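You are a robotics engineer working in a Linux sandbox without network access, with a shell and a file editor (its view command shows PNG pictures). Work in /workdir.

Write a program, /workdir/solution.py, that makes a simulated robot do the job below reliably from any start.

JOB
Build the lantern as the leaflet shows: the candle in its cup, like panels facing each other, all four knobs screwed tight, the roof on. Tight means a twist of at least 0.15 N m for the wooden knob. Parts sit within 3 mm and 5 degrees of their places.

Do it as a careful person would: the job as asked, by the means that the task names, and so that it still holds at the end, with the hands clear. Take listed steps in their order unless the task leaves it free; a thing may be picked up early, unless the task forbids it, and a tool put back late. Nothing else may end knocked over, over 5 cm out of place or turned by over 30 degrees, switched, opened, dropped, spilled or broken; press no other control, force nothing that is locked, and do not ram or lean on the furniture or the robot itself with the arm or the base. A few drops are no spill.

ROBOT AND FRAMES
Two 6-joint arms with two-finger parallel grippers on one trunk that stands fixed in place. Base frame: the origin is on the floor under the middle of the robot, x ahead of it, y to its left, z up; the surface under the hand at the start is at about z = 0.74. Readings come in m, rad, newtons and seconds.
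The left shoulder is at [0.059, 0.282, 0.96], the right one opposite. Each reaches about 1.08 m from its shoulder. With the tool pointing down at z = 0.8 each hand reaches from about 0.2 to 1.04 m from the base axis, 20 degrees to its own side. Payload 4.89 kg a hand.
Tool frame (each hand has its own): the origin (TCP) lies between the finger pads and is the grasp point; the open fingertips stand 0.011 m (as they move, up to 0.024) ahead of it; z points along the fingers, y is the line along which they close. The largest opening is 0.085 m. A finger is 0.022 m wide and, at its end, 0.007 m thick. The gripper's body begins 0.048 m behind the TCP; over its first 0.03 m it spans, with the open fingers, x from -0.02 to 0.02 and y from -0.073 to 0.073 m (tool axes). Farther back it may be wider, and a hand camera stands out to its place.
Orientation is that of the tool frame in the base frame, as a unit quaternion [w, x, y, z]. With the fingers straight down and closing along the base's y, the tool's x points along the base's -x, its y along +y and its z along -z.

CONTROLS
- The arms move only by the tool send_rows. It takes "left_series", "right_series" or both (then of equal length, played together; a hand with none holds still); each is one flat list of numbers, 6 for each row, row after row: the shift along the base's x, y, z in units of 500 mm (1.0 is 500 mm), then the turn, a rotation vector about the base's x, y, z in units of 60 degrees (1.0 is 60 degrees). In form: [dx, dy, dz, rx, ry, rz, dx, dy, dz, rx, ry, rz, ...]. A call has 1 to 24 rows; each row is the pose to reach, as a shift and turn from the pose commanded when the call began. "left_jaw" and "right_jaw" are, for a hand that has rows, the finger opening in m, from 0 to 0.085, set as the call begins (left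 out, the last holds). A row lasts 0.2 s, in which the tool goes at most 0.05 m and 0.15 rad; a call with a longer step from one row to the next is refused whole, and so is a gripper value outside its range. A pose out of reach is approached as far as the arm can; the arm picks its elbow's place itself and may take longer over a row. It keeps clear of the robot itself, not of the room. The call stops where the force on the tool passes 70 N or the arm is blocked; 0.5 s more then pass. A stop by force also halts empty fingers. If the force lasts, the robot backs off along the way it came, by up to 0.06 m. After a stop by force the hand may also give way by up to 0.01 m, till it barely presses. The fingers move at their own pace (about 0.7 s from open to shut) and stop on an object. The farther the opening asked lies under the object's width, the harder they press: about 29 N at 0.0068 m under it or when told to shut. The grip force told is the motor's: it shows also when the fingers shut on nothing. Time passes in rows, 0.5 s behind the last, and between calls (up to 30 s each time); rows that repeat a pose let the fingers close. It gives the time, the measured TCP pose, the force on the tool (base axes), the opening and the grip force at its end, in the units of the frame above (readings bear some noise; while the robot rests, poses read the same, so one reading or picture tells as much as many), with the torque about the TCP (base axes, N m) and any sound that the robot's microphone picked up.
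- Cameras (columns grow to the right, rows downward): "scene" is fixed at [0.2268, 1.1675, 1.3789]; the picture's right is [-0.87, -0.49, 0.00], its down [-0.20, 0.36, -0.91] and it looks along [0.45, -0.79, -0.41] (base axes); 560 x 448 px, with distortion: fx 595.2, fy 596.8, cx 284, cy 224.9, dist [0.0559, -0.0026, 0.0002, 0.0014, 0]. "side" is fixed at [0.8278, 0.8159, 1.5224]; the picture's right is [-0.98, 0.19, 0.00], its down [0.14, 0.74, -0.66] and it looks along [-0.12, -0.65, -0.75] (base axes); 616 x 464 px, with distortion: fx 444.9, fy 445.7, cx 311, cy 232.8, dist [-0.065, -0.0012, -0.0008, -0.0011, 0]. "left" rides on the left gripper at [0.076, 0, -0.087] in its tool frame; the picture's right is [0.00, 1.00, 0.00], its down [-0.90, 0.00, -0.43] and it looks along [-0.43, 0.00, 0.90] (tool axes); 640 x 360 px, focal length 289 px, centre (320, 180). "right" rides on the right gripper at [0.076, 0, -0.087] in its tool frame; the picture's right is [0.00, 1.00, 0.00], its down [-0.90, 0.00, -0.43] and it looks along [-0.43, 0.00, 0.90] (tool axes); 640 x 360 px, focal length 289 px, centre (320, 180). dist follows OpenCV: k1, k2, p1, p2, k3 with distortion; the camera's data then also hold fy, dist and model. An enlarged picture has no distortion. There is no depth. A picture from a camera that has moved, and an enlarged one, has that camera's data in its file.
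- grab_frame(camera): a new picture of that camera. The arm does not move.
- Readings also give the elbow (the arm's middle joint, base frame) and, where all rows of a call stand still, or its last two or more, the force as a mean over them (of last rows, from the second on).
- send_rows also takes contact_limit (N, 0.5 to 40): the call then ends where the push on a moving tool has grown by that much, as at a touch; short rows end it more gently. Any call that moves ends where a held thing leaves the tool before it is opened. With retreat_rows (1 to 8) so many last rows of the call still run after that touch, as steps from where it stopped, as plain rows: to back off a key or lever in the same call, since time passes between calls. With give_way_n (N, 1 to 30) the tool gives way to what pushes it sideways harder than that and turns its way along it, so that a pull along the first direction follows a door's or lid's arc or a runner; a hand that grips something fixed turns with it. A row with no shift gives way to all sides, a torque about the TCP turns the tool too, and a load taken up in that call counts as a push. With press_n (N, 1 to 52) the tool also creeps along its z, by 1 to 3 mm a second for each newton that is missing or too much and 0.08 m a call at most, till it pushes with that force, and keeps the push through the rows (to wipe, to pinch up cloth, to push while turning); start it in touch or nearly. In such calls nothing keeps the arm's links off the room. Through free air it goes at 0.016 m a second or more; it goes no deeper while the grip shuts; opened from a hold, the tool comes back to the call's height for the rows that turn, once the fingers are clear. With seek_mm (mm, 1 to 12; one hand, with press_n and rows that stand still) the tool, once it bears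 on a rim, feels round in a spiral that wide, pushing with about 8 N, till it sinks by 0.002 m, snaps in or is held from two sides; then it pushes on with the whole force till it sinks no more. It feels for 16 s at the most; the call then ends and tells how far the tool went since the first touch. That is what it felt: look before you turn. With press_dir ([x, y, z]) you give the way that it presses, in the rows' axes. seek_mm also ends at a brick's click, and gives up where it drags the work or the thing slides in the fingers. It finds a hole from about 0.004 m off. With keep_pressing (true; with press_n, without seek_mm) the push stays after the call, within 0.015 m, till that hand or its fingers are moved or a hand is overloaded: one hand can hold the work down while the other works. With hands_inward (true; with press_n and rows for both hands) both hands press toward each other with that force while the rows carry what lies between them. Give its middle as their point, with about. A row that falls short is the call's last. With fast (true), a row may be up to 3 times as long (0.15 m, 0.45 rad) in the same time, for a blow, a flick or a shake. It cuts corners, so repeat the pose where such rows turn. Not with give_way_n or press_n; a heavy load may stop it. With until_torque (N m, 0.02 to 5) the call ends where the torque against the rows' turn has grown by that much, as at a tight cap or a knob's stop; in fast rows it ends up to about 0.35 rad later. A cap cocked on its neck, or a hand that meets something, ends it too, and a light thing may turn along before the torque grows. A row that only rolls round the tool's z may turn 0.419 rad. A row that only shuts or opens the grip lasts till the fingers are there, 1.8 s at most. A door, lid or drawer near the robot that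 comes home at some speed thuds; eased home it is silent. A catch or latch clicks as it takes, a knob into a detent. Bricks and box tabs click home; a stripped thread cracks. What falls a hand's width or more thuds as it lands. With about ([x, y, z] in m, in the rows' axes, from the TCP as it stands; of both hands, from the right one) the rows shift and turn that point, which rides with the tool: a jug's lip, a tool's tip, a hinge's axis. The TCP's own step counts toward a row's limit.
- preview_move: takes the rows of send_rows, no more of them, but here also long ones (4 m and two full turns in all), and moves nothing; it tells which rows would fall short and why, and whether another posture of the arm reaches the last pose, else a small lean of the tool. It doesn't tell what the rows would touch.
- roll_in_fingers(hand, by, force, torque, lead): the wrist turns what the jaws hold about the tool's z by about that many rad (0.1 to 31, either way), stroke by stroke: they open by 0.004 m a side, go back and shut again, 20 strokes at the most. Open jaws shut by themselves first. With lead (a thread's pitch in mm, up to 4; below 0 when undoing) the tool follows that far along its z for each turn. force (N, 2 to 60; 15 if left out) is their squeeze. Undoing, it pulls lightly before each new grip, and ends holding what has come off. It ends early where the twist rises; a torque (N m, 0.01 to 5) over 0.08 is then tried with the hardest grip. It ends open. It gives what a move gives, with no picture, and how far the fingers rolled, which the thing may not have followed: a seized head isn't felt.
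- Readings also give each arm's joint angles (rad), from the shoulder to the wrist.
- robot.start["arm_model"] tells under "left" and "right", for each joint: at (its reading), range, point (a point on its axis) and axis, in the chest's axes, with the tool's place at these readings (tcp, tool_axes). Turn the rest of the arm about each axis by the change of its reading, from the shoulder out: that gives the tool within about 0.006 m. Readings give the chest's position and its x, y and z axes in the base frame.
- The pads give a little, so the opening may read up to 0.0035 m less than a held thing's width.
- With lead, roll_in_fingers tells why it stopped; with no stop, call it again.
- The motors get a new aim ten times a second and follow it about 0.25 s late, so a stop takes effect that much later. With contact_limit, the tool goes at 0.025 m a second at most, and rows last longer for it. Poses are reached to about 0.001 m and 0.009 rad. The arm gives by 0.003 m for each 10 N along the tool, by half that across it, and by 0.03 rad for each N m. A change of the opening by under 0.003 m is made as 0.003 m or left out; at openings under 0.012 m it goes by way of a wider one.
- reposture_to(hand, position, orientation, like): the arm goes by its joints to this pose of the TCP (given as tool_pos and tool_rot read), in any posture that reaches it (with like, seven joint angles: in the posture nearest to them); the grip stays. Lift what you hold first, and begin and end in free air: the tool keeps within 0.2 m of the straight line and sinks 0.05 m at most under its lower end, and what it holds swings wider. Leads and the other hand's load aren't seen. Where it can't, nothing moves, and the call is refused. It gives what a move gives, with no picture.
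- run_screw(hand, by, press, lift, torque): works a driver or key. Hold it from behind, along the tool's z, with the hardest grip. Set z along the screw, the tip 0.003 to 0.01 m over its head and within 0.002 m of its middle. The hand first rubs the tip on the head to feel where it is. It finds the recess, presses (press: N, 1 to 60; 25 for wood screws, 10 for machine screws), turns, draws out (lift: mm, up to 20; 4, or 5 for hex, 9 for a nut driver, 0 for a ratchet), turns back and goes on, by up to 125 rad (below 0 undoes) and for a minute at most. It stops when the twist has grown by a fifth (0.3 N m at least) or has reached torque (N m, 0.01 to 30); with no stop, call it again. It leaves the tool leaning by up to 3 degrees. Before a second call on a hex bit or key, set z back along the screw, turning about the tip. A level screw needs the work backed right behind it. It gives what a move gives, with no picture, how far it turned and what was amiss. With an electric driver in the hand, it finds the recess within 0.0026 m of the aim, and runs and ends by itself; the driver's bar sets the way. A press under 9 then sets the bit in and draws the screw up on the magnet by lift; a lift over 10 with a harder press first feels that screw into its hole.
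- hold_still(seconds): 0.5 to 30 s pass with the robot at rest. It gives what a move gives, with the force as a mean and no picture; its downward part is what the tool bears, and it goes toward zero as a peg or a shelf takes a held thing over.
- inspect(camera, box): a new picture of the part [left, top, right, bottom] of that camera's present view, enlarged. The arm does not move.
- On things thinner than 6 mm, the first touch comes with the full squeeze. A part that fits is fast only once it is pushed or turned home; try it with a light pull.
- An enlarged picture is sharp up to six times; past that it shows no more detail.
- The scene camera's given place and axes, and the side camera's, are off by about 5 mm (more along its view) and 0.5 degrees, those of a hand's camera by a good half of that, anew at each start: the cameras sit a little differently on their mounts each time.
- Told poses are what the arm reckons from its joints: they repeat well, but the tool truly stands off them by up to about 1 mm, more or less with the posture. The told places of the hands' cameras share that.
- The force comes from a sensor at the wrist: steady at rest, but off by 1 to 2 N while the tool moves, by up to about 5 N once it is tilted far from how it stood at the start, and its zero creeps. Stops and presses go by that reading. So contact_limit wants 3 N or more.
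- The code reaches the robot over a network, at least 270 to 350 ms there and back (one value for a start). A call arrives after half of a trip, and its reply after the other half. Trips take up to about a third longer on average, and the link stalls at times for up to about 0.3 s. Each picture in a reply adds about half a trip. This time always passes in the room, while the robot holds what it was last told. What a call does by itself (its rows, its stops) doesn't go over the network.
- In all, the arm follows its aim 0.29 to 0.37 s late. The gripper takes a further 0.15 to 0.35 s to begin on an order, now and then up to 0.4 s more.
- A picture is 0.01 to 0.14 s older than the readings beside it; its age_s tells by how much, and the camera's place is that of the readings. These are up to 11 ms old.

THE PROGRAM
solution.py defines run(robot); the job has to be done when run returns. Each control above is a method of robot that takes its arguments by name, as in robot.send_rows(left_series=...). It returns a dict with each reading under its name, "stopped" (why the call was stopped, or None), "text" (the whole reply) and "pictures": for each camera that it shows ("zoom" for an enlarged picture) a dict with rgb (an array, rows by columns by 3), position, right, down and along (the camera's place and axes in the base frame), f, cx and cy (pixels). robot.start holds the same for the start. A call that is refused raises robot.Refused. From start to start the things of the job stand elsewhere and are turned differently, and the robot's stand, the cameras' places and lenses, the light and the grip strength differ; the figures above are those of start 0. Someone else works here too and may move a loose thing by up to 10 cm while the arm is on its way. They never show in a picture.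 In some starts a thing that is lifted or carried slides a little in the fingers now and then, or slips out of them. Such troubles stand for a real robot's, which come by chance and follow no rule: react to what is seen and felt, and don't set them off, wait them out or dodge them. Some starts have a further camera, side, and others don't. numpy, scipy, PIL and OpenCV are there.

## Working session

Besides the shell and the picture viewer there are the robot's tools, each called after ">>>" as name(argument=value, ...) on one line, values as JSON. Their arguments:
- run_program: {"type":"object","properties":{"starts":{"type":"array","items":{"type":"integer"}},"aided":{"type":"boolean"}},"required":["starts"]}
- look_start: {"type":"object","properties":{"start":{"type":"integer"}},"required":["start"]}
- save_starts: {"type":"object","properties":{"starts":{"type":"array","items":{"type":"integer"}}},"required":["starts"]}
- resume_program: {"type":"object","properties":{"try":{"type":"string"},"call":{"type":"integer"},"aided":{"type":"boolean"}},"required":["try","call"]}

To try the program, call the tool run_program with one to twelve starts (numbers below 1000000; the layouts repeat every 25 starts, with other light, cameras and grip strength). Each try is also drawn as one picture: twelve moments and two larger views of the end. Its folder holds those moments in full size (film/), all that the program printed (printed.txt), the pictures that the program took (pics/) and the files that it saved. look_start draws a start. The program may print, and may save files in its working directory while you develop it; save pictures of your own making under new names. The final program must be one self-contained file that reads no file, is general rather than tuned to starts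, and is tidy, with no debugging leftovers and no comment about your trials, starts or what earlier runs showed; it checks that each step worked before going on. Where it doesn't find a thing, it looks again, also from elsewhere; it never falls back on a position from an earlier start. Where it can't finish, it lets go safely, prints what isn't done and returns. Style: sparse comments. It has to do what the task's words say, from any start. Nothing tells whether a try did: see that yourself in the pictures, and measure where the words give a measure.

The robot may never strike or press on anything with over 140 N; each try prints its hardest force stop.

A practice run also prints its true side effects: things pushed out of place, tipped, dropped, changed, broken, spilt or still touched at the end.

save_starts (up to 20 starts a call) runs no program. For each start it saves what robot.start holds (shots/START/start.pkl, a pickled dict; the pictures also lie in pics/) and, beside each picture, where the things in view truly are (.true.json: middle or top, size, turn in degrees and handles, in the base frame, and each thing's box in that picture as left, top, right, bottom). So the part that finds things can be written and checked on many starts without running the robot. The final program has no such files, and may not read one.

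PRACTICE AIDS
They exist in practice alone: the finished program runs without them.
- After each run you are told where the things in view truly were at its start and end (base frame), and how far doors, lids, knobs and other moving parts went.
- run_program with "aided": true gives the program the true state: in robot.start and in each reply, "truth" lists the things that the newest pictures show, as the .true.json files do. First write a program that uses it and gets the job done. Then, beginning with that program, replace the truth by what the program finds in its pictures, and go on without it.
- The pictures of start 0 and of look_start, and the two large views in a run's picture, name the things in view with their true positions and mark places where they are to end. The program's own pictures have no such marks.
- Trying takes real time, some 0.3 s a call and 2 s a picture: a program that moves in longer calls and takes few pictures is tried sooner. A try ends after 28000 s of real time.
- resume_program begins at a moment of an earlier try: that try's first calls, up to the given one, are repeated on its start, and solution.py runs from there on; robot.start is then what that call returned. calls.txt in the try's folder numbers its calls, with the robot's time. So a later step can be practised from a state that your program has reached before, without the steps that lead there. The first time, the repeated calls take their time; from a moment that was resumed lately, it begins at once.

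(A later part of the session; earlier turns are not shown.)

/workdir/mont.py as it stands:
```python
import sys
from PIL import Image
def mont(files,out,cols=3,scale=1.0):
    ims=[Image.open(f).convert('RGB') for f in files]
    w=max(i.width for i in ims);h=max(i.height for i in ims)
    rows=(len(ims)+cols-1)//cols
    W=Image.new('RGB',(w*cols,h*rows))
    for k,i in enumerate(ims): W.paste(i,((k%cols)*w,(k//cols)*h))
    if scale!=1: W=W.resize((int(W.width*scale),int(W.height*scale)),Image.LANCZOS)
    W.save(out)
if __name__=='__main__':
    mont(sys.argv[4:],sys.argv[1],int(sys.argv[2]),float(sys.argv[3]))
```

>>> run_program(starts=[157,158,159,160,161,162,163,164,165,166])

```text
start 157: the program ran to its end; ended at 1952 s after 598 calls; force stops 0; side effects: none; picture: runs/061_start157/film.png
truly, at the start (base frame, m): lantern base middle [0.873, -0.095, 0.815], turned -15.0 degrees; candle cup middle [0.72, -0.02, 0.749], turned -87.0 degrees; flameless candle middle [0.975, -0.241, 0.778], turned -65.0 degrees; corner post middle [0.74, 0.27, 0.795], turned -92.0 degrees; corner post middle [0.743, 0.223, 0.795], turned -100.0 degrees; corner post middle [0.909, 0.263, 0.795], turned -73.0 degrees; corner post middle [0.814, 0.328, 0.795], turned -114.0 degrees; arched panel middle [0.762, 0.115, 0.799], turned -90.0 degrees; crossed panel middle [0.804, 0.115, 0.799], turned -90.0 degrees; arched panel middle [0.846, 0.115, 0.799], turned -90.0 degrees; crossed panel middle [0.888, 0.115, 0.799], turned -90.0 degrees; top frame middle [0.844, -0.308, 0.746], turned -79.0 degrees; lantern roof middle [1.121, -0.459, 0.771], turned 147.0 degrees; wooden knob middle [0.672, -0.179, 0.753], turned 179.0 degrees; wooden knob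 middle [0.884, -0.443, 0.753], turned -56.0 degrees; wooden knob middle [0.649, -0.33, 0.753], turned 133.0 degrees
truly, at the end (base frame, m): lantern base middle [0.689, -0.047, 0.815], turned -9.0 degrees; candle cup middle [0.689, -0.047, 0.771], turned -86.0 degrees; flameless candle middle [0.689, -0.047, 0.804], turned -59.0 degrees; corner post middle [0.751, -0.002, 0.817], turned -9.0 degrees; corner post middle [0.643, 0.015, 0.817], turned -99.0 degrees; corner post middle [0.734, -0.109, 0.817], turned -7.0 degrees; corner post middle [0.627, -0.093, 0.817], turned -100.0 degrees; arched panel middle [0.698, 0.007, 0.819], turned 171.0 degrees; crossed panel middle [0.636, -0.038, 0.819], turned 82.0 degrees; arched panel middle [0.681, -0.101, 0.819], turned 171.0 degrees; crossed panel middle [0.742, -0.054, 0.819], turned -99.0 degrees; top frame middle [0.689, -0.047, 0.878], turned -99.0 degrees; lantern roof middle [0.689, -0.048, 0.908], turned 171.0 degrees; wooden knob middle [0.75, -0.002, 0.897], turned -132.0 degrees; wooden knob middle [0.734, -0.109, 0.897], turned 50.0 degrees; wooden knob middle [0.643, 0.014, 0.897], turned -83.0 degrees
Setback: the cup slipped out of the fingers
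Setback: the post slipped out of the fingers
Setback: the post slipped out of the fingers
The lantern is built.

start 158: the program ran to its end; ended at 1579 s after 421 calls; force stops 0; side effects: none; picture: runs/061_start158/film.png
truly, at the start (base frame, m): lantern base middle [0.779, -0.054, 0.815], turned 147.0 degrees; candle cup middle [0.878, -0.597, 0.749], turned -118.0 degrees; flameless candle middle [0.642, -0.36, 0.778], turned 83.0 degrees; corner post middle [0.731, 0.212, 0.795], turned -103.0 degrees; corner post middle [0.743, 0.298, 0.795], turned -109.0 degrees; corner post middle [0.934, 0.253, 0.795], turned -66.0 degrees; corner post middle [0.876, 0.333, 0.795], turned -58.0 degrees; arched panel middle [0.762, 0.115, 0.799], turned -90.0 degrees; crossed panel middle [0.804, 0.115, 0.799], turned -90.0 degrees; arched panel middle [0.846, 0.115, 0.799], turned -90.0 degrees; crossed panel middle [0.888, 0.115, 0.799], turned -90.0 degrees; top frame middle [0.818, -0.273, 0.746], turned -95.0 degrees; lantern roof middle [0.73, -0.453, 0.771], turned 59.0 degrees; wooden knob middle [1.046, -0.291, 0.753], turned 0.0 degrees; wooden knob middle [0.915, -0.389, 0.753], turned 30.0 degrees; wooden knob middle [0.682, -0.264, 0.753], turned 1.0 degrees
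truly, at the end (base frame, m): lantern base middle [0.687, -0.058, 0.815], turned 141.0 degrees; candle cup middle [0.688, -0.058, 0.771], turned -97.0 degrees; flameless candle middle [0.689, -0.058, 0.804], turned 104.0 degrees; corner post middle [0.679, 0.019, 0.817], turned -129.0 degrees; corner post middle [0.612, -0.066, 0.817], turned -129.0 degrees; corner post middle [0.763, -0.049, 0.817], turned -130.0 degrees; corner post middle [0.696, -0.133, 0.817], turned -39.0 degrees; arched panel middle [0.654, -0.099, 0.819], turned -38.0 degrees; crossed panel middle [0.645, -0.024, 0.819], turned 51.0 degrees; arched panel middle [0.721, -0.015, 0.819], turned -39.0 degrees; crossed panel middle [0.729, -0.091, 0.819], turned -129.0 degrees; top frame middle [0.688, -0.058, 0.878], turned -39.0 degrees; lantern roof middle [0.688, -0.059, 0.908], turned 141.0 degrees; wooden knob middle [0.679, 0.018, 0.897], turned 63.0 degrees; wooden knob middle [0.612, -0.066, 0.897], turned 156.0 degrees; wooden knob middle [0.763, -0.05, 0.897], turned 111.0 degrees
The lantern is built.

start 159: the program ran to its end; ended at 1976 s after 602 calls; force stops 0; side effects: none; picture: runs/061_start159/film.png
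truly, at the start (base frame, m): lantern base middle [0.756, 0.032, 0.815], turned -131.0 degrees; candle cup middle [0.931, -0.086, 0.749], turned 158.0 degrees; flameless candle middle [0.675, -0.494, 0.778], turned -29.0 degrees; corner post middle [0.756, 0.339, 0.795], turned -71.0 degrees; corner post middle [0.917, 0.302, 0.795], turned -90.0 degrees; corner post middle [0.813, 0.36, 0.795], turned -122.0 degrees; corner post middle [0.959, 0.317, 0.795], turned -76.0 degrees; arched panel middle [0.762, 0.215, 0.799], turned -90.0 degrees; crossed panel middle [0.804, 0.215, 0.799], turned -90.0 degrees; arched panel middle [0.846, 0.215, 0.799], turned -90.0 degrees; crossed panel middle [0.888, 0.215, 0.799], turned -90.0 degrees; top frame middle [0.839, -0.259, 0.746], turned -50.0 degrees; lantern roof middle [0.876, -0.437, 0.771], turned 119.0 degrees; wooden knob middle [0.966, -0.482, 0.753], turned -89.0 degrees; wooden knob middle [0.635, -0.219, 0.753], turned -176.0 degrees; wooden knob middle [1.093, -0.292, 0.753], turned 77.0 degrees
truly, at the end (base frame, m): lantern base middle [0.728, 0.022, 0.815], turned -127.0 degrees; candle cup middle [0.728, 0.023, 0.771], turned 152.0 degrees; flameless candle middle [0.729, 0.024, 0.804], turned 12.0 degrees; corner post middle [0.739, -0.053, 0.817], turned -127.0 degrees; corner post middle [0.717, 0.099, 0.817], turned -126.0 degrees; corner post middle [0.652, 0.011, 0.817], turned -126.0 degrees; corner post middle [0.803, 0.034, 0.817], turned -127.0 degrees; arched panel middle [0.696, -0.02, 0.819], turned -36.0 degrees; crossed panel middle [0.684, 0.055, 0.819], turned 54.0 degrees; arched panel middle [0.76, 0.067, 0.819], turned -37.0 degrees; crossed panel middle [0.771, -0.009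, 0.819], turned -126.0 degrees; top frame middle [0.727, 0.023, 0.878], turned -37.0 degrees; lantern roof middle [0.728, 0.023, 0.908], turned -126.0 degrees; wooden knob middle [0.717, 0.098, 0.897], turned 25.0 degrees; wooden knob middle [0.739, -0.053, 0.897], turned -66.0 degrees; wooden knob middle [0.803, 0.034, 0.897], turned -112.0 degrees
Setback: the top frame is not where it was
Setback: the knob slipped out of the fingers
The lantern is built.

start 160: the program ran to its end; ended at 1600 s after 441 calls; force stops 0; side effects: none; picture: runs/061_start160/film.png
truly, at the start (base frame, m): lantern base middle [0.697, -0.032, 0.815], turned 178.0 degrees; candle cup middle [0.669, -0.356, 0.749], turned 76.0 degrees; flameless candle middle [0.773, -0.372, 0.778], turned 58.0 degrees; corner post middle [0.731, 0.375, 0.795], turned -102.0 degrees; corner post middle [0.816, 0.362, 0.795], turned -81.0 degrees; corner post middle [0.888, 0.33, 0.795], turned -94.0 degrees; corner post middle [0.84, 0.425, 0.795], turned -48.0 degrees; arched panel middle [0.762, 0.215, 0.799], turned -90.0 degrees; crossed panel middle [0.804, 0.215, 0.799], turned -90.0 degrees; arched panel middle [0.846, 0.215, 0.799], turned -90.0 degrees; crossed panel middle [0.888, 0.215, 0.799], turned -90.0 degrees; top frame middle [0.911, -0.092, 0.746], turned 113.0 degrees; lantern roof middle [0.818, -0.498, 0.771], turned -88.0 degrees; wooden knob middle [0.933, -0.513, 0.753], turned -154.0 degrees; wooden knob middle [0.871, -0.412, 0.753], turned -81.0 degrees; wooden knob middle [0.73, -0.162, 0.753], turned -53.0 degrees
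truly, at the end (base frame, m): lantern base middle [0.697, -0.032, 0.815], turned 178.0 degrees; candle cup middle [0.698, -0.033, 0.771], turned 74.0 degrees; flameless candle middle [0.698, -0.032, 0.804], turned 86.0 degrees; corner post middle [0.753, 0.02, 0.817], turned -91.0 degrees; corner post middle [0.645, 0.024, 0.817], turned -92.0 degrees; corner post middle [0.75, -0.088, 0.817], turned -92.0 degrees; corner post middle [0.642, -0.085, 0.817], turned -93.0 degrees; arched panel middle [0.699, 0.022, 0.819], turned 178.0 degrees; crossed panel middle [0.644, -0.031, 0.819], turned 88.0 degrees; arched panel middle [0.696, -0.087, 0.819], turned 178.0 degrees; crossed panel middle [0.752, -0.034, 0.819], turned -92.0 degrees; top frame middle [0.697, -0.032, 0.878], turned 178.0 degrees; lantern roof middle [0.698, -0.032, 0.908], turned -91.0 degrees; wooden knob middle [0.753, 0.02, 0.897], turned 9.0 degrees; wooden knob middle [0.75, -0.088, 0.897], turned 12.0 degrees; wooden knob middle [0.645, 0.023, 0.897], turned 17.0 degrees
The lantern is built.

start 161: the program ran to its end; ended at 1723 s after 507 calls; force stops 0; side effects: none; picture: runs/061_start161/film.png
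truly, at the start (base frame, m): lantern base middle [0.927, 0.02, 0.815], turned -76.0 degrees; candle cup middle [0.665, -0.333, 0.749], turned 140.0 degrees; flameless candle middle [0.769, -0.13, 0.778], turned -143.0 degrees; corner post middle [0.793, 0.352, 0.795], turned -74.0 degrees; corner post middle [0.923, 0.37, 0.795], turned -66.0 degrees; corner post middle [0.869, 0.346, 0.795], turned -115.0 degrees; corner post middle [0.825, 0.401, 0.795], turned -69.0 degrees; arched panel middle [0.762, 0.215, 0.799], turned -90.0 degrees; crossed panel middle [0.804, 0.215, 0.799], turned -90.0 degrees; arched panel middle [0.846, 0.215, 0.799], turned -90.0 degrees; crossed panel middle [0.888, 0.215, 0.799], turned -90.0 degrees; top frame middle [0.977, -0.3, 0.746], turned -6.0 degrees; lantern roof middle [0.971, -0.491, 0.771], turned 120.0 degrees; wooden knob middle [1.001, -0.164, 0.753], turned 79.0 degrees; wooden knob middle [0.879, -0.16, 0.753], turned -42.0 degrees; wooden knob middle [0.672, -0.114, 0.753], turned 173.0 degrees
truly, at the end (base frame, m): lantern base middle [0.712, 0.019, 0.815], turned -41.0 degrees; candle cup middle [0.712, 0.019, 0.771], turned 145.0 degrees; flameless candle middle [0.712, 0.02, 0.804], turned -123.0 degrees; corner post middle [0.718, -0.058, 0.817], turned -131.0 degrees; corner post middle [0.706, 0.095, 0.817], turned -131.0 degrees; corner post middle [0.789, 0.025, 0.817], turned -131.0 degrees; corner post middle [0.636, 0.013, 0.817], turned -131.0 degrees; arched panel middle [0.677, -0.022, 0.819], turned -41.0 degrees; crossed panel middle [0.671, 0.054, 0.819], turned 50.0 degrees; arched panel middle [0.747, 0.061, 0.819], turned -40.0 degrees; crossed panel middle [0.754, -0.016, 0.819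], turned -130.0 degrees; top frame middle [0.712, 0.019, 0.878], turned -40.0 degrees; lantern roof middle [0.712, 0.02, 0.908], turned 140.0 degrees; wooden knob middle [0.636, 0.013, 0.897], turned 151.0 degrees; wooden knob middle [0.706, 0.095, 0.897], turned 96.0 degrees; wooden knob middle [0.789, 0.025, 0.897], turned -161.0 degrees
Setback: the post slipped out of the fingers
The lantern is built.

start 162: the program ran to its end; ended at 2060 s after 644 calls; force stops 0; side effects: none; picture: runs/061_start162/film.png
truly, at the start (base frame, m): lantern base middle [0.883, -0.054, 0.815], turned -74.0 degrees; candle cup middle [1.055, -0.376, 0.749], turned 50.0 degrees; flameless candle middle [0.834, -0.479, 0.778], turned 152.0 degrees; corner post middle [0.861, 0.284, 0.795], turned -75.0 degrees; corner post middle [0.766, 0.275, 0.795], turned -107.0 degrees; corner post middle [0.988, 0.311, 0.795], turned -84.0 degrees; corner post middle [0.86, 0.362, 0.795], turned -86.0 degrees; arched panel middle [0.812, 0.165, 0.799], turned -90.0 degrees; crossed panel middle [0.854, 0.165, 0.799], turned -90.0 degrees; arched panel middle [0.896, 0.165, 0.799], turned -90.0 degrees; crossed panel middle [0.938, 0.165, 0.799], turned -90.0 degrees; top frame middle [0.867, -0.253, 0.746], turned -85.0 degrees; lantern roof middle [0.963, -0.491, 0.771], turned -152.0 degrees; wooden knob middle [0.675, -0.266, 0.753], turned 28.0 degrees; wooden knob middle [0.7, -0.049, 0.753], turned 73.0 degrees; wooden knob middle [0.745, -0.257, 0.753], turned 169.0 degrees
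truly, at the end (base frame, m): lantern base middle [0.733, -0.017, 0.815], turned -34.0 degrees; candle cup middle [0.733, -0.016, 0.771], turned 103.0 degrees; flameless candle middle [0.733, -0.017, 0.804], turned -167.0 degrees; corner post middle [0.748, -0.091, 0.817], turned -123.0 degrees; corner post middle [0.658, -0.031, 0.817], turned -124.0 degrees; corner post middle [0.808, -0.001, 0.817], turned -123.0 degrees; corner post middle [0.718, 0.058, 0.817], turned -123.0 degrees; arched panel middle [0.703, -0.061, 0.819], turned -34.0 degrees; crossed panel middle [0.688, 0.014, 0.819], turned 56.0 degrees; arched panel middle [0.763, 0.028, 0.819], turned -34.0 degrees; crossed panel middle [0.778, -0.047, 0.819], turned 56.0 degrees; top frame middle [0.732, -0.017, 0.878], turned -34.0 degrees; lantern roof middle [0.732, -0.017, 0.908], turned -123.0 degrees; wooden knob middle [0.748, -0.091, 0.897], turned 69.0 degrees; wooden knob middle [0.658, -0.032, 0.897], turned 70.0 degrees; wooden knob middle [0.808, -0.001, 0.897], turned -110.0 degrees
Setback: the knob slipped out of the fingers
Setback: the post slipped out of the fingers
Setback: the knob slipped out of the fingers
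The lantern is built.

start 163: the program ran to its end; ended at 1519 s after 397 calls; force stops 0; side effects: none; picture: runs/061_start163/film.png
truly, at the start (base frame, m): lantern base middle [0.688, 0.037, 0.815], turned 168.0 degrees; candle cup middle [0.688, -0.236, 0.749], turned 74.0 degrees; flameless candle middle [0.743, -0.145, 0.778], turned -115.0 degrees; corner post middle [0.701, 0.312, 0.795], turned -112.0 degrees; corner post middle [0.775, 0.315, 0.795], turned -55.0 degrees; corner post middle [0.89, 0.355, 0.795], turned -115.0 degrees; corner post middle [0.996, 0.333, 0.795], turned -83.0 degrees; arched panel middle [0.762, 0.215, 0.799], turned -90.0 degrees; crossed panel middle [0.804, 0.215, 0.799], turned -90.0 degrees; arched panel middle [0.846, 0.215, 0.799], turned -90.0 degrees; crossed panel middle [0.888, 0.215, 0.799], turned -90.0 degrees; top frame middle [0.894, 0.022, 0.746], turned 21.0 degrees; lantern roof middle [0.661, -0.38, 0.771], turned 7.0 degrees; wooden knob middle [0.961, -0.369, 0.753], turned -29.0 degrees; wooden knob middle [0.912, -0.21, 0.753], turned -69.0 degrees; wooden knob middle [0.756, -0.361, 0.753], turned 13.0 degrees
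truly, at the end (base frame, m): lantern base middle [0.688, 0.037, 0.815], turned 168.0 degrees; candle cup middle [0.688, 0.038, 0.771], turned 63.0 degrees; flameless candle middle [0.688, 0.038, 0.804], turned -81.0 degrees; corner post middle [0.752, 0.079, 0.817], turned -102.0 degrees; corner post middle [0.646, 0.101, 0.817], turned -101.0 degrees; corner post middle [0.729, -0.027, 0.817], turned -102.0 degrees; corner post middle [0.623, -0.005, 0.817], turned -102.0 degrees; arched panel middle [0.699, 0.09, 0.819], turned 168.0 degrees; crossed panel middle [0.634, 0.048, 0.819], turned 78.0 degrees; arched panel middle [0.676, -0.016, 0.819], turned -12.0 degrees; crossed panel middle [0.74, 0.025, 0.819], turned -102.0 degrees; top frame middle [0.688, 0.036, 0.878], turned -12.0 degrees; lantern roof middle [0.687, 0.036, 0.908], turned -12.0 degrees; wooden knob middle [0.73, -0.027, 0.897], turned 88.0 degrees; wooden knob middle [0.624, -0.005, 0.897], turned 46.0 degrees; wooden knob middle [0.646, 0.101, 0.897], turned 90.0 degrees
The lantern is built.

start 164: the program ran to its end; ended at 1691 s after 484 calls; force stops 0; side effects: none; picture: runs/061_start164/film.png
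truly, at the start (base frame, m): lantern base middle [0.835, -0.017, 0.815], turned 89.0 degrees; candle cup middle [0.987, -0.021, 0.749], turned -25.0 degrees; flameless candle middle [0.671, -0.176, 0.778], turned -165.0 degrees; corner post middle [0.782, 0.271, 0.795], turned -76.0 degrees; corner post middle [0.935, 0.412, 0.795], turned -118.0 degrees; corner post middle [1.034, 0.316, 0.795], turned -84.0 degrees; corner post middle [0.837, 0.341, 0.795], turned -63.0 degrees; arched panel middle [0.812, 0.165, 0.799], turned -90.0 degrees; crossed panel middle [0.854, 0.165, 0.799], turned -90.0 degrees; arched panel middle [0.896, 0.165, 0.799], turned -90.0 degrees; crossed panel middle [0.938, 0.165, 0.799], turned -90.0 degrees; top frame middle [0.846, -0.216, 0.746], turned -80.0 degrees; lantern roof middle [1.104, -0.421, 0.771], turned -2.0 degrees; wooden knob middle [0.947, -0.479, 0.753], turned -29.0 degrees; wooden knob middle [0.743, -0.396, 0.753], turned -37.0 degrees; wooden knob middle [0.825, -0.449, 0.753], turned 83.0 degrees
truly, at the end (base frame, m): lantern base middle [0.725, -0.004, 0.815], turned 79.0 degrees; candle cup middle [0.725, -0.004, 0.771], turned -52.0 degrees; flameless candle middle [0.726, -0.004, 0.804], turned -162.0 degrees; corner post middle [0.789, 0.039, 0.817], turned -101.0 degrees; corner post middle [0.661, -0.047, 0.817], turned 169.0 degrees; corner post middle [0.767, -0.068, 0.817], turned -101.0 degrees; corner post middle [0.682, 0.059, 0.817], turned -101.0 degrees; arched panel middle [0.736, 0.049, 0.819], turned 169.0 degrees; crossed panel middle [0.672, 0.006, 0.819], turned 79.0 degrees; arched panel middle [0.714, -0.058, 0.819], turned -11.0 degrees; crossed panel middle [0.778, -0.014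, 0.819], turned -101.0 degrees; top frame middle [0.724, -0.004, 0.878], turned -101.0 degrees; lantern roof middle [0.725, -0.005, 0.908], turned -11.0 degrees; wooden knob middle [0.768, -0.067, 0.897], turned 90.0 degrees; wooden knob middle [0.682, 0.059, 0.897], turned 138.0 degrees; wooden knob middle [0.788, 0.039, 0.897], turned -177.0 degrees
Setback: the candle is not where it was
The lantern is built.

start 165: the program ran to its end; ended at 1593 s after 442 calls; force stops 0; side effects: none; picture: runs/061_start165/film.png
truly, at the start (base frame, m): lantern base middle [0.925, 0.001, 0.815], turned 175.0 degrees; candle cup middle [0.716, 0.102, 0.749], turned -79.0 degrees; flameless candle middle [0.72, -0.086, 0.778], turned -178.0 degrees; corner post middle [0.684, 0.272, 0.795], turned -125.0 degrees; corner post middle [0.911, 0.471, 0.795], turned -56.0 degrees; corner post middle [0.929, 0.335, 0.795], turned -67.0 degrees; corner post middle [0.856, 0.362, 0.795], turned -110.0 degrees; arched panel middle [0.762, 0.215, 0.799], turned -90.0 degrees; crossed panel middle [0.804, 0.215, 0.799], turned -90.0 degrees; arched panel middle [0.846, 0.215, 0.799], turned -90.0 degrees; crossed panel middle [0.888, 0.215, 0.799], turned -90.0 degrees; top frame middle [0.86, -0.189, 0.746], turned -99.0 degrees; lantern roof middle [0.831, -0.493, 0.771], turned 50.0 degrees; wooden knob middle [0.895, -0.337, 0.753], turned -90.0 degrees; wooden knob middle [0.831, -0.324, 0.753], turned 113.0 degrees; wooden knob middle [0.777, -0.357, 0.753], turned 158.0 degrees
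truly, at the end (base frame, m): lantern base middle [0.709, 0.051, 0.815], turned -172.0 degrees; candle cup middle [0.709, 0.051, 0.771], turned -97.0 degrees; flameless candle middle [0.709, 0.051, 0.804], turned -168.0 degrees; corner post middle [0.754, 0.112, 0.817], turned -81.0 degrees; corner post middle [0.77, 0.005, 0.817], turned -82.0 degrees; corner post middle [0.663, -0.01, 0.817], turned -82.0 degrees; corner post middle [0.647, 0.096, 0.817], turned -171.0 degrees; arched panel middle [0.7, 0.104, 0.819], turned -171.0 degrees; crossed panel middle [0.655, 0.042, 0.819], turned 99.0 degrees; arched panel middle [0.716, -0.003, 0.819], turned -172.0 degrees; crossed panel middle [0.763, 0.06, 0.819], turned -81.0 degrees; top frame middle [0.709, 0.05, 0.878], turned -81.0 degrees; lantern roof middle [0.709, 0.05, 0.908], turned 99.0 degrees; wooden knob middle [0.647, 0.096, 0.897], turned 70.0 degrees; wooden knob middle [0.663, -0.011, 0.897], turned -156.0 degrees; wooden knob middle [0.77, 0.005, 0.897], turned -111.0 degrees
The lantern is built.

start 166: the program ran to its end; ended at 1636 s after 455 calls; force stops 0; side effects: none; picture: runs/061_start166/film.png
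truly, at the start (base frame, m): lantern base middle [0.896, 0.128, 0.815], turned -149.0 degrees; candle cup middle [0.692, 0.177, 0.749], turned -15.0 degrees; flameless candle middle [0.727, -0.041, 0.778], turned -164.0 degrees; corner post middle [0.689, 0.372, 0.795], turned -113.0 degrees; corner post middle [0.719, 0.54, 0.795], turned -76.0 degrees; corner post middle [0.977, 0.309, 0.795], turned -93.0 degrees; corner post middle [0.986, 0.436, 0.795], turned -121.0 degrees; arched panel middle [0.762, 0.315, 0.799], turned -90.0 degrees; crossed panel middle [0.804, 0.315, 0.799], turned -90.0 degrees; arched panel middle [0.846, 0.315, 0.799], turned -90.0 degrees; crossed panel middle [0.888, 0.315, 0.799], turned -90.0 degrees; top frame middle [0.682, -0.327, 0.746], turned 82.0 degrees; lantern roof middle [0.877, -0.423, 0.771], turned -81.0 degrees; wooden knob middle [0.91, -0.115, 0.753], turned 149.0 degrees; wooden knob middle [0.733, 0.024, 0.753], turned -160.0 degrees; wooden knob middle [0.743, -0.203, 0.753], turned 130.0 degrees
truly, at the end (base frame, m): lantern base middle [0.73, 0.033, 0.815], turned -140.0 degrees; candle cup middle [0.731, 0.033, 0.771], turned -50.0 degrees; flameless candle middle [0.732, 0.034, 0.804], turned 176.0 degrees; corner post middle [0.724, -0.043, 0.817], turned -140.0 degrees; corner post middle [0.654, 0.04, 0.817], turned -142.0 degrees; corner post middle [0.807, 0.026, 0.817], turned -140.0 degrees; corner post middle [0.738, 0.109, 0.817], turned -140.0 degrees; arched panel middle [0.69, -0.002, 0.819], turned -50.0 degrees; crossed panel middle [0.697, 0.075, 0.819], turned 39.0 degrees; arched panel middle [0.772, 0.068, 0.819], turned -50.0 degrees; crossed panel middle [0.766, -0.009,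 0.819], turned -140.0 degrees; top frame middle [0.731, 0.032, 0.878], turned 130.0 degrees; lantern roof middle [0.731, 0.033, 0.908], turned -50.0 degrees; wooden knob middle [0.806, 0.026, 0.897], turned -127.0 degrees; wooden knob middle [0.737, 0.109, 0.897], turned -34.0 degrees; wooden knob middle [0.654, 0.04, 0.897], turned -125.0 degrees
The lantern is built.
```

```bash
cd /workdir && cat dev/ends.py && python3 dev/ends.py 061 && ls runs/061_start157 && cat runs/061_start157/printed.txt && for s in 157 158 159 160 161 162 163 164 165 166; do echo "== $s"; grep -c roll_in_fingers runs/061_start$s/calls.txt; done; tail -30 runs/061_start157/calls.txt | cut -c1-220
```

```text
import glob,sys
sys.path.insert(0,'/workdir')
from mont import mont
F=[]
for d in sorted(glob.glob(f'/workdir/runs/{sys.argv[1]}_start*')):
    P=[p for p in sorted(glob.glob(d+'/pics/*.png'),key=lambda p:int(p.split('/')[-1].split('_')[0])) if p.endswith(('left.png','right.png'))]
    F.append(P[-1])
mont(F,'/workdir/ends.png',3,0.8)
calls.txt
film
film.png
pics
printed.txt
solution.py
Setback: the cup slipped out of the fingers
Setback: the post slipped out of the fingers
Setback: the post slipped out of the fingers
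The lantern is built.
== 157
12
== 158
12
== 159
12
== 160
12
== 161
12
== 162
12
== 163
12
== 164
12
== 165
12
== 166
12
569 1737.1 s send_rows
570 1738.7 s send_rows
571 1779.6 s roll_in_fingers
572 1780.9 s send_rows
573 1846.2 s roll_in_fingers
574 1847.3 s send_rows
575 1895.8 s roll_in_fingers
576 1897.4 s send_rows
577 1900.2 s send_rows
578 1900.5 s grab_frame
579 1901.1 s inspect
580 1906.4 s send_rows
581 1906.8 s grab_frame
582 1909.9 s send_rows
583 1911.7 s send_rows
584 1913.5 s send_rows
585 1919.7 s send_rows
586 1925.2 s send_rows
587 1930.6 s send_rows
588 1933.9 s send_rows
589 1935.1 s send_rows
590 1935.5 s grab_frame
591 1936.0 s inspect
592 1939.5 s send_rows
593 1943.5 s send_rows
594 1945.0 s send_rows
595 1946.6 s send_rows
596 1947.1 s grab_frame
597 1947.7 s inspect
598 1952.2 s send_rows
```

View /workdir/ends.png

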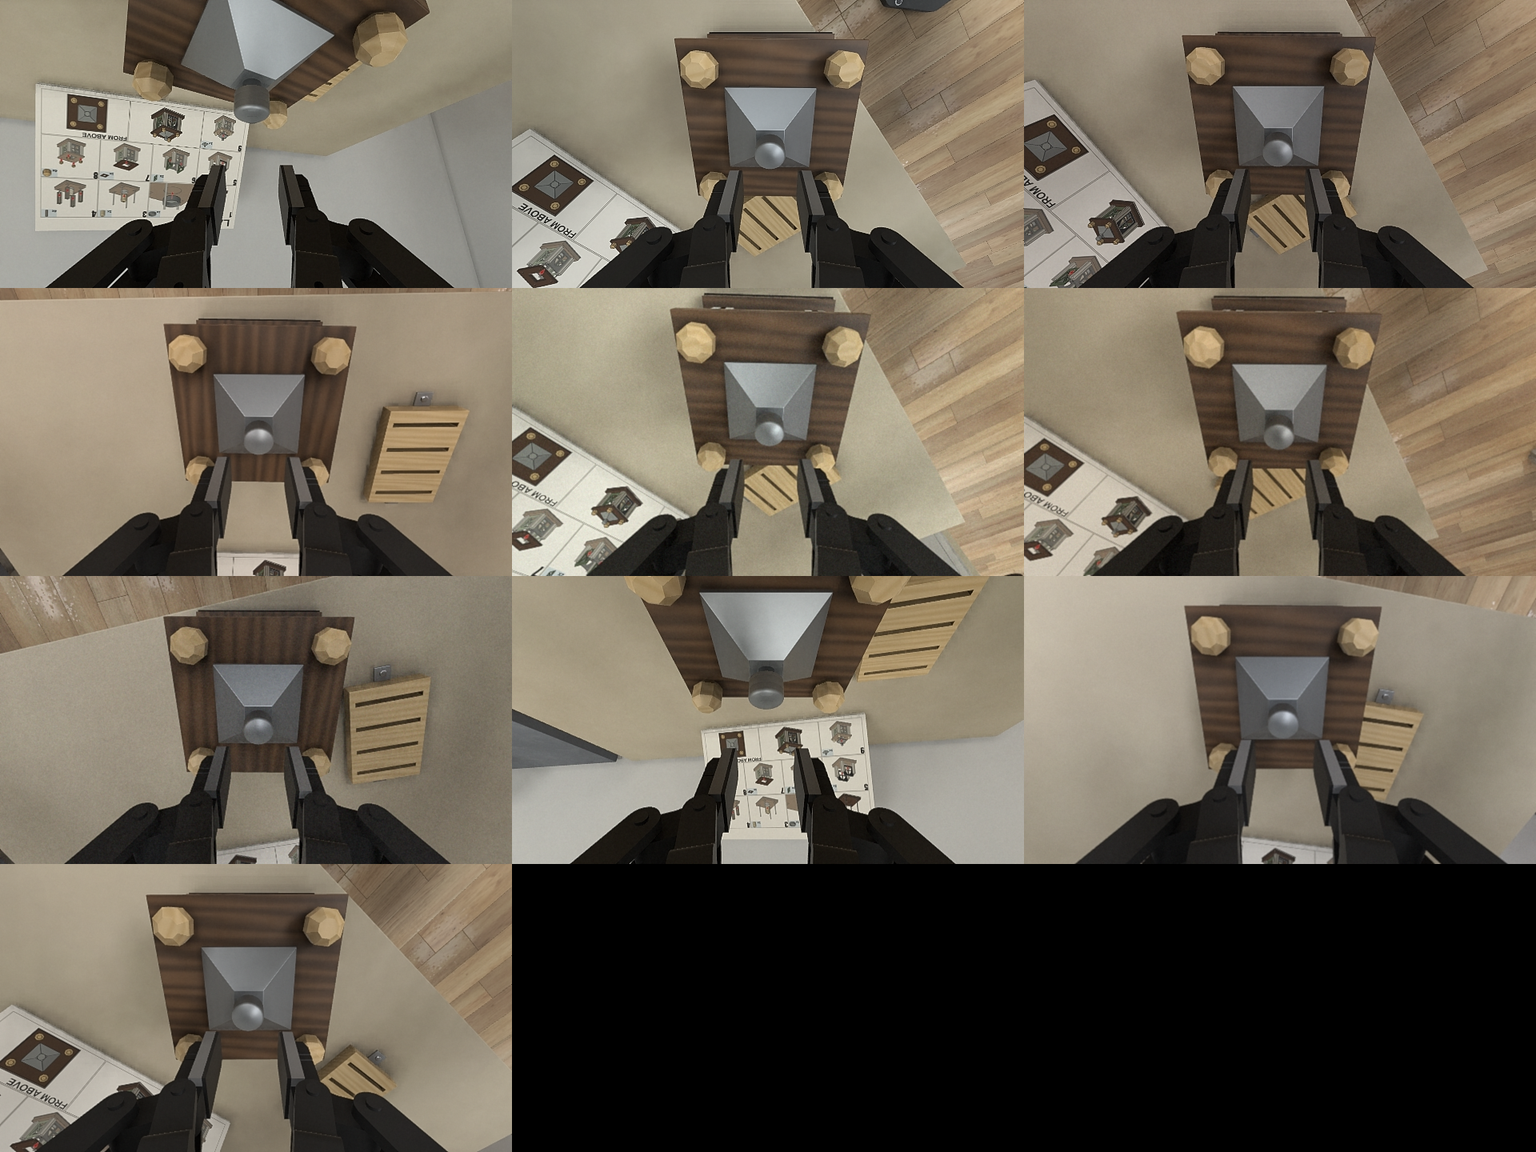

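View /workdir/runs/061_start157/film.png

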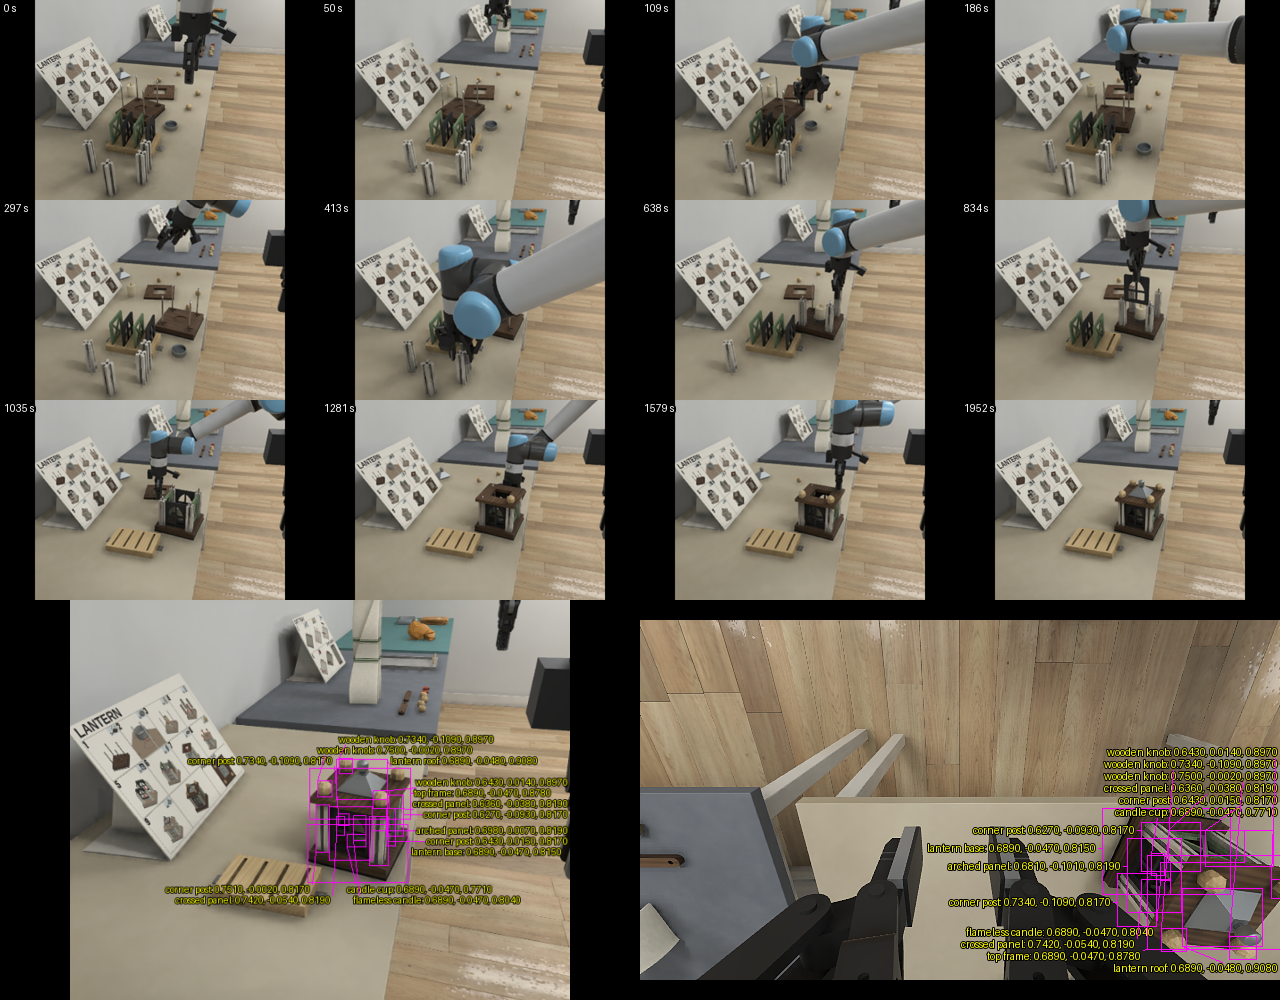

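```bash
cd /workdir && cmp solution.py runs/061_start157/solution.py && cmp solution.py final_061.py && echo same && grep -n "roll_in_fingers" solution.py && awk '/def screw/,/^    def [a-z_]*\(.*\):$/' solution.py | head -5; n=$(grep -n "roll_in_fingers" solution.py | head -1 | cut -d: -f1); sed -n "$((n-12)),$((n+12))p" solution.py; grep -n "TIGHT\|def tighten\|def screw" solution.py; sed -n '1880,2134p' solution.py
```

```text
same
2016:            hand.note(self.robot.roll_in_fingers(hand=hand.name, by=turn, force=15, torque=TIGHT, lead=THREAD_PITCH))
    def screw(self, hand, target):
        if offset(tip, hand.pose @ hand.grip)[2] > 1.4 * MM:
            # It may be resting on the rod's end: feel round for the hole before the fingers first open.
            hand.follow([hand.pose] * 2, press_n=8, seek_mm=4)
            target = shift(*offset(target, hand.pose @ hand.grip)[:2], 0) @ target
        knob, hand.held = hand.held, None
        self.scene.put(knob, target)
        self.tighten(hand, knob)

    def tighten(self, hand, knob):
        """Turns the knob in the fingers till the wrist feels the twist, setting the hand square on it in between."""
        start = hand.pose
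        for turn in (10, 31, 31, 31, 31):
            hand.note(self.robot.roll_in_fingers(hand=hand.name, by=turn, force=15, torque=TIGHT, lead=THREAD_PITCH))
            slipping = re.search(r"about ([0-9.]+) N m", hand.stopped or "")
            knob.tight = float(slipping[1]) >= 0.8 * TIGHT if slipping else "twist" in (hand.stopped or "")
            if knob.tight or hand.opening < KNOB.width / 2:
                break
            hand.move(line(hand.pose, knob_hold(knob, heading(hand.pose @ DOWN))))
        hand.move(line(hand.pose, raised(hand.pose, 0.04), 0.02))
        hand.move(line(hand.pose, raised(start, 0.045)))
        if not knob.tight:
            raise Trouble("a knob does not get tight")

    def retighten(self, knob):
        hand, turn = min(itertools.product(self.hands, (0, 90 * DEG, -90 * DEG)),
1466:TIGHT, THREAD_PITCH, KNOB_HOLD = 0.25, 1.0, 0.031
1997:    def screw(self, hand, target):
2012:    def tighten(self, hand, knob):
2016:            hand.note(self.robot.roll_in_fingers(hand=hand.name, by=turn, force=15, torque=TIGHT, lead=THREAD_PITCH))
2018:            knob.tight = float(slipping[1]) >= 0.8 * TIGHT if slipping else "twist" in (hand.stopped or "")
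            self.measure_lantern([rehearsal.hand.look()])
        try:
            plan = self.carry(thing, lambda: self.plan_righting(thing) if thing.fallen else (
                self.plan_building(thing) or self.plan_aside(thing, then=lambda: self.plan_building(thing))))
        except Blocked:
            if self.make_room(thing):
                return
            raise
        if lowest(thing.shape, plan.target) < TABLE + 0.01:
            thing.spread = RESTING
            self.set_down(plan.hand, plan.target)
        else:
            self.insert(plan.hand, inv(scene.base.pose) @ plan.target)

    def aim(self, hand, seat):
        """Looks at the held part and at what it fits into; gives the pose where the part is to sit, or None."""
        scene, thing = self.scene, hand.held
        step = STEPS[thing.kind]
        hand.move([hand.pose])
        wide = hand.look()
        rim, held = raised(scene.base.pose @ seat, step.rims[0] * MM), hand.pose @ hand.grip
        foot = thing.shape.vertices * [1, 1, 0]
        near = [hand.close_up(wide, np.vstack([apply(rim, foot), apply(held, thing.shape.vertices)]))]
        if thing.kind in PANELS:
            corner = foot[norm(apply(held, foot) - wide.camera[:3, 3]).argmin()] + square(0.04, 0)
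            near.append(hand.close_up(wide, np.vstack([apply(rim, corner), apply(held, corner)])))
        self.measure_grip(hand, near)
        self.measure_lantern([wide], slack=3.5 * MM * (thing.kind is FRAME))
        if thing.kind is KNOB:
            expected = raised(scene.base.pose @ seat, np.median(self.base_heights) - scene.base.pose[2, 3])
            fit = locate(near, STUB, expected, 4 * MM, 0, [(thing.shape, hand.pose @ hand.grip)], IN_PLACE)
            least = 0.5 if norm(offset(expected, fit.pose)[:2]) < 1.5 * MM else 0.62
            return fit.pose if fit.quality > least and fit.count > 40 else None
        hosts = [scene.base] if step.host is BASE else [
            part for part in scene.built(step.host) if norm(part.seat[:2, 3] - seat[:2, 3]) < 0.08]
        shape = joined([(host.shape, inv(scene.base.pose) @ host.pose) for host in hosts])
        fit = Fit(near, shape, scene.base.pose, IN_PLACE, self.surroundings(*hosts), 1.2 * MM)
        base = fit.pose if fit.quality > 0.3 else scene.base.pose
        return raised(base, max(TABLE - base[2, 3], 0)) @ seat

    def pass_rim(self, hand, target, rim):
        """Lowers the held part past a rim, trying a step to each side where it bears on it; tells whether it is in."""
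        def height():
            return (hand.pose @ hand.grip)[2, 3] - target[2, 3]

        def over(probe, level):
            return (target[:3, 3] + level * UP + hand.pose[:3, :3] @ probe * [1, 1, 0]
                    - hand.pose[:3, :3] @ hand.grip[:3, 3])

        def descend(probe):
            level = max(height(), rim) + 3.5 * MM if stops else rim + 3 * MM
            if height() < level - MM:
                hand.creep(hand.pose[:3, 3] + (level - height()) * UP, 2 * MM, 15)
            hand.creep(over(probe, level), 6 * MM, 9)
            hand.creep(over(probe, rim - 11 * MM), limit=6)
            return height()

        probes, stops = GROOVE_PROBES if hand.held.kind in PANELS else PROBES[:1] if hand.held.on_trial else PROBES, []
        for probe in probes:
            stops.append(descend(probe))
            inside = np.clip(max(stops) - MM, rim, rim + 2 * MM) - leeway(rim)
            if min(stops) < inside:
                return stops[-1] < inside or descend(probes[np.argmin(stops)]) < inside
        return False

    def lower(self, hand, target, limit):
        """Lowers the held part straight down till it is borne; gives its height over the target."""
        for step, above in ((6 * MM, 5 * MM), (MM, -8 * MM)):
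            drop = (hand.pose @ hand.grip)[2, 3] - target[2, 3] - above
            if drop > 0 and not hand.creep(hand.pose[:3, 3] - drop * UP, step, limit):
                break
        return (hand.pose @ hand.grip)[2, 3] - target[2, 3]

    def slide_in(self, hand, target, rims):
        """Brings the held part past the rims down to the target, easing it where it jams; tells whether it is home."""
        free = hand.force
        if not all(self.pass_rim(hand, target, rim * MM) for rim in rims):
            return False
        if rims and rims[-1] < 8:
            return True
        least, stuck = np.inf, 0
        while stuck < 4:
            height = self.lower(hand, target, 7 + 3 * stuck)
            if height < (8 if stuck else 3) * MM:
                return True
            stuck = 1 + stuck * (height > least - 4 * MM)
            least = min(least, height)
            push = (hand.force - free) * [1, 1, 0]
            hand.creep(hand.pose[:3, 3] + 2 * MM * UP + (norm(push) > 1.2) * MM * push / max(norm(push), 1), limit=20)
        return False

    def insert(self, hand, seat):
        scene, thing = self.scene, hand.held
        kind, hover = thing.kind, self.hover(thing.kind)
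        for twist in (0, 0.4, -0.4, 0, 0.7, -0.7):
            self.travel(hand, raised(scene.base.pose @ seat @ inv(hand.grip), hover))
            target = self.aim(hand, seat)
            if target is None:
                hover += 4 * MM
                continue
            if kind is KNOB:
                self.screw(hand, target)
                break
            target = target @ rot_z(twist * DEG)
            if not kind.shape.period:
                target = target @ rot_z(heading(inv(target) @ hand.pose @ hand.grip))
            hand.square_up(target @ inv(hand.grip))
            if self.slide_in(hand, target, STEPS[kind].rims):
                self.release(hand, 0.05)
                break
            self.withdraw(hand, target[2, 3] + hover - (hand.pose @ hand.grip)[2, 3])
            if thing.on_trial:
                return self.turn_over(hand)
        else:
            raise Trouble(f"the {kind.name} does not go in")
        self.check_seat(hand, thing, seat)

    def screw(self, hand, target):
        """Sets the held knob on its rod and turns it down till it is tight."""
        tip = raised(target, STEPS[KNOB].rims[0] * MM)
        for level in (12 * MM, 5 * MM):
            hand.creep(tip[:3, 3] + level * UP - hand.pose[:3, :3] @ hand.grip[:3, 3], 6 * MM)
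        self.lower(hand, tip, 4)
        hand.follow([hand.pose] * 3, press_n=4)
        if offset(tip, hand.pose @ hand.grip)[2] > 1.4 * MM:
            # It may be resting on the rod's end: feel round for the hole before the fingers first open.
            hand.follow([hand.pose] * 2, press_n=8, seek_mm=4)
            target = shift(*offset(target, hand.pose @ hand.grip)[:2], 0) @ target
        knob, hand.held = hand.held, None
        self.scene.put(knob, target)
        self.tighten(hand, knob)

    def tighten(self, hand, knob):
        """Turns the knob in the fingers till the wrist feels the twist, setting the hand square on it in between."""
        start = hand.pose
        for turn in (10, 31, 31, 31, 31):
            hand.note(self.robot.roll_in_fingers(hand=hand.name, by=turn, force=15, torque=TIGHT, lead=THREAD_PITCH))
            slipping = re.search(r"about ([0-9.]+) N m", hand.stopped or "")
            knob.tight = float(slipping[1]) >= 0.8 * TIGHT if slipping else "twist" in (hand.stopped or "")
            if knob.tight or hand.opening < KNOB.width / 2:
                break
            hand.move(line(hand.pose, knob_hold(knob, heading(hand.pose @ DOWN))))
        hand.move(line(hand.pose, raised(hand.pose, 0.04), 0.02))
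        hand.move(line(hand.pose, raised(start, 0.045)))
        if not knob.tight:
            raise Trouble("a knob does not get tight")

    def retighten(self, knob):
        hand, turn = min(itertools.product(self.hands, (0, 90 * DEG, -90 * DEG)),
                         key=lambda way: way[0].strain(raised(knob_hold(knob, way[1]), 0.04)))
        self.travel(hand, hand.pulled_in(raised(knob_hold(knob, turn), 0.04)), KNOB.width + 0.014)
        self.measure_lantern([hand.look()])
        hand.move(line(hand.pose, knob_hold(knob, turn), 0.01), contact_limit=6)
        self.tighten(hand, knob)

    def fit_seat(self, views, kind, seat, others):
        """Looks for a part at a seat; gives the fit, and whether it shows the part sitting there."""
        target, rim = self.scene.base.pose @ seat, STEPS[kind].rims[-1] * MM
        swing = kind.shape.period / 2 * (kind is KNOB)
        fit, high = (locate(views, kind.shape, raised(target, up), 2 * MM, swing, others, SEATED)
                     for up in (0, min(rim, 0.015)))
        fit = high if high.quality > 1.05 * fit.quality else fit
        if kind is ROOF:  # It may lean with one edge in the opening.
            fit.pose = Fit(views, kind.shape, fit.pose, PERCHED, others, 5 * MM).pose
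        error = offset(target, fit.pose)
        return fit, (fit.quality > 0.4 and fit.count > 20 and norm(error[:2]) < 3 * MM and error[2] < leeway(rim)
                     and norm(error[3:5]) < 3 * DEG)

    def check_seat(self, hand, thing, seat):
        """Looks whether a part that was let go sits in its place, in doubt from other sides too."""
        scene, above, views = self.scene, hand.pose, []
        for turn in (0, 50, -50):
            goal = hand.pulled_in(moved(above, [0, 0, 0.02, 0, 0, turn * DEG]))
            if turn and np.isfinite(hand.strain(goal)):
                self.travel(hand, goal)
            wide = hand.look()
            views.append(hand.close_up(wide, apply(scene.base.pose @ seat, thing.shape.vertices)))
            thing.seat = seat
            try:
                self.measure_lantern([wide])
            finally:
                thing.seat = None
            fit, seated = self.fit_seat(views, thing.kind, seat, self.surroundings(thing))
            if seated:
                return scene.seat(thing, seat, fit.pose)
        raise Trouble(f"the {thing.kind.name} does not sit in its place")

    # ------------------------------------------------ the whole

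    def withdraw(self, hand, height):
        if height > 0:
            hand.follow(line(hand.pose, hand.pulled_in(raised(hand.pose, height)), 0.01), contact_limit=20)

    def recover(self):
        """Leaves both hands empty and above everything; what is held goes back to where it was taken from."""
        for hand in self.hands:
            if hand.held and hand.held.kind is BASE:
                hand.follow(line(hand.pose, raised(hand.pose, -0.004), 0.002))
                hand.held = None
            if hand.held:
                self.withdraw(hand, CRUISE - lowest(hand.held.shape, hand.pose @ hand.grip))
                self.set_down(hand, hand.held.pose, anyhow=True)
            elif lowest(fingers(0), hand.pose) < CRUISE:
                hand.set_jaw(hand.opening + 0.01)
                self.withdraw(hand, CRUISE - lowest(fingers(0), hand.pose))

    def stand_clear(self):
        """Lets go and parks both hands; what cannot be taken back is lowered onto what lies under it."""
            self.recover()
        for hand in self.hands:
                if hand.held:
                    self.lower(hand, shift(z=TABLE), 5)
                    self.release(hand, 0.05)
                self.park(hand)

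    def build(self):
        self.survey()
        if not self.scene.built(POST):
            self.position_base()
        for knob in self.scene.built(KNOB):
            if not knob.tight:
                self.retighten(knob)
        while self.due():
            self.build_in(self.due())

    def work(self):
        """Builds on after each setback from what a new survey shows, as long as that leads anywhere."""
        setbacks = 0
        while setbacks < SETBACKS:
            done = len(self.scene.built(*STEPS))
            try:
                self.recover()
                self.build()
                break
            except GivingUp as reason:
                print("Giving up:", reason)
                break
            except Exception as trouble:
                print("Setback:", trouble)
                setbacks = 1 + setbacks * (len(self.scene.built(*STEPS)) == done)
        self.stand_clear()
        self.report()

    def report(self):
        shortfalls = [(f"{kind.name}: not built in", kind.count - len(self.scene.built(kind))) for kind in STEPS]
        shortfalls.append(("knob: not tight", sum(not knob.tight for knob in self.scene.built(KNOB))))
        undone = [f"{what} ({count})" for what, count in shortfalls if count]
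        print("Not done - " + "; ".join(undone) if undone else "The lantern is built.")


def run(robot):
    Builder(robot).work()
```

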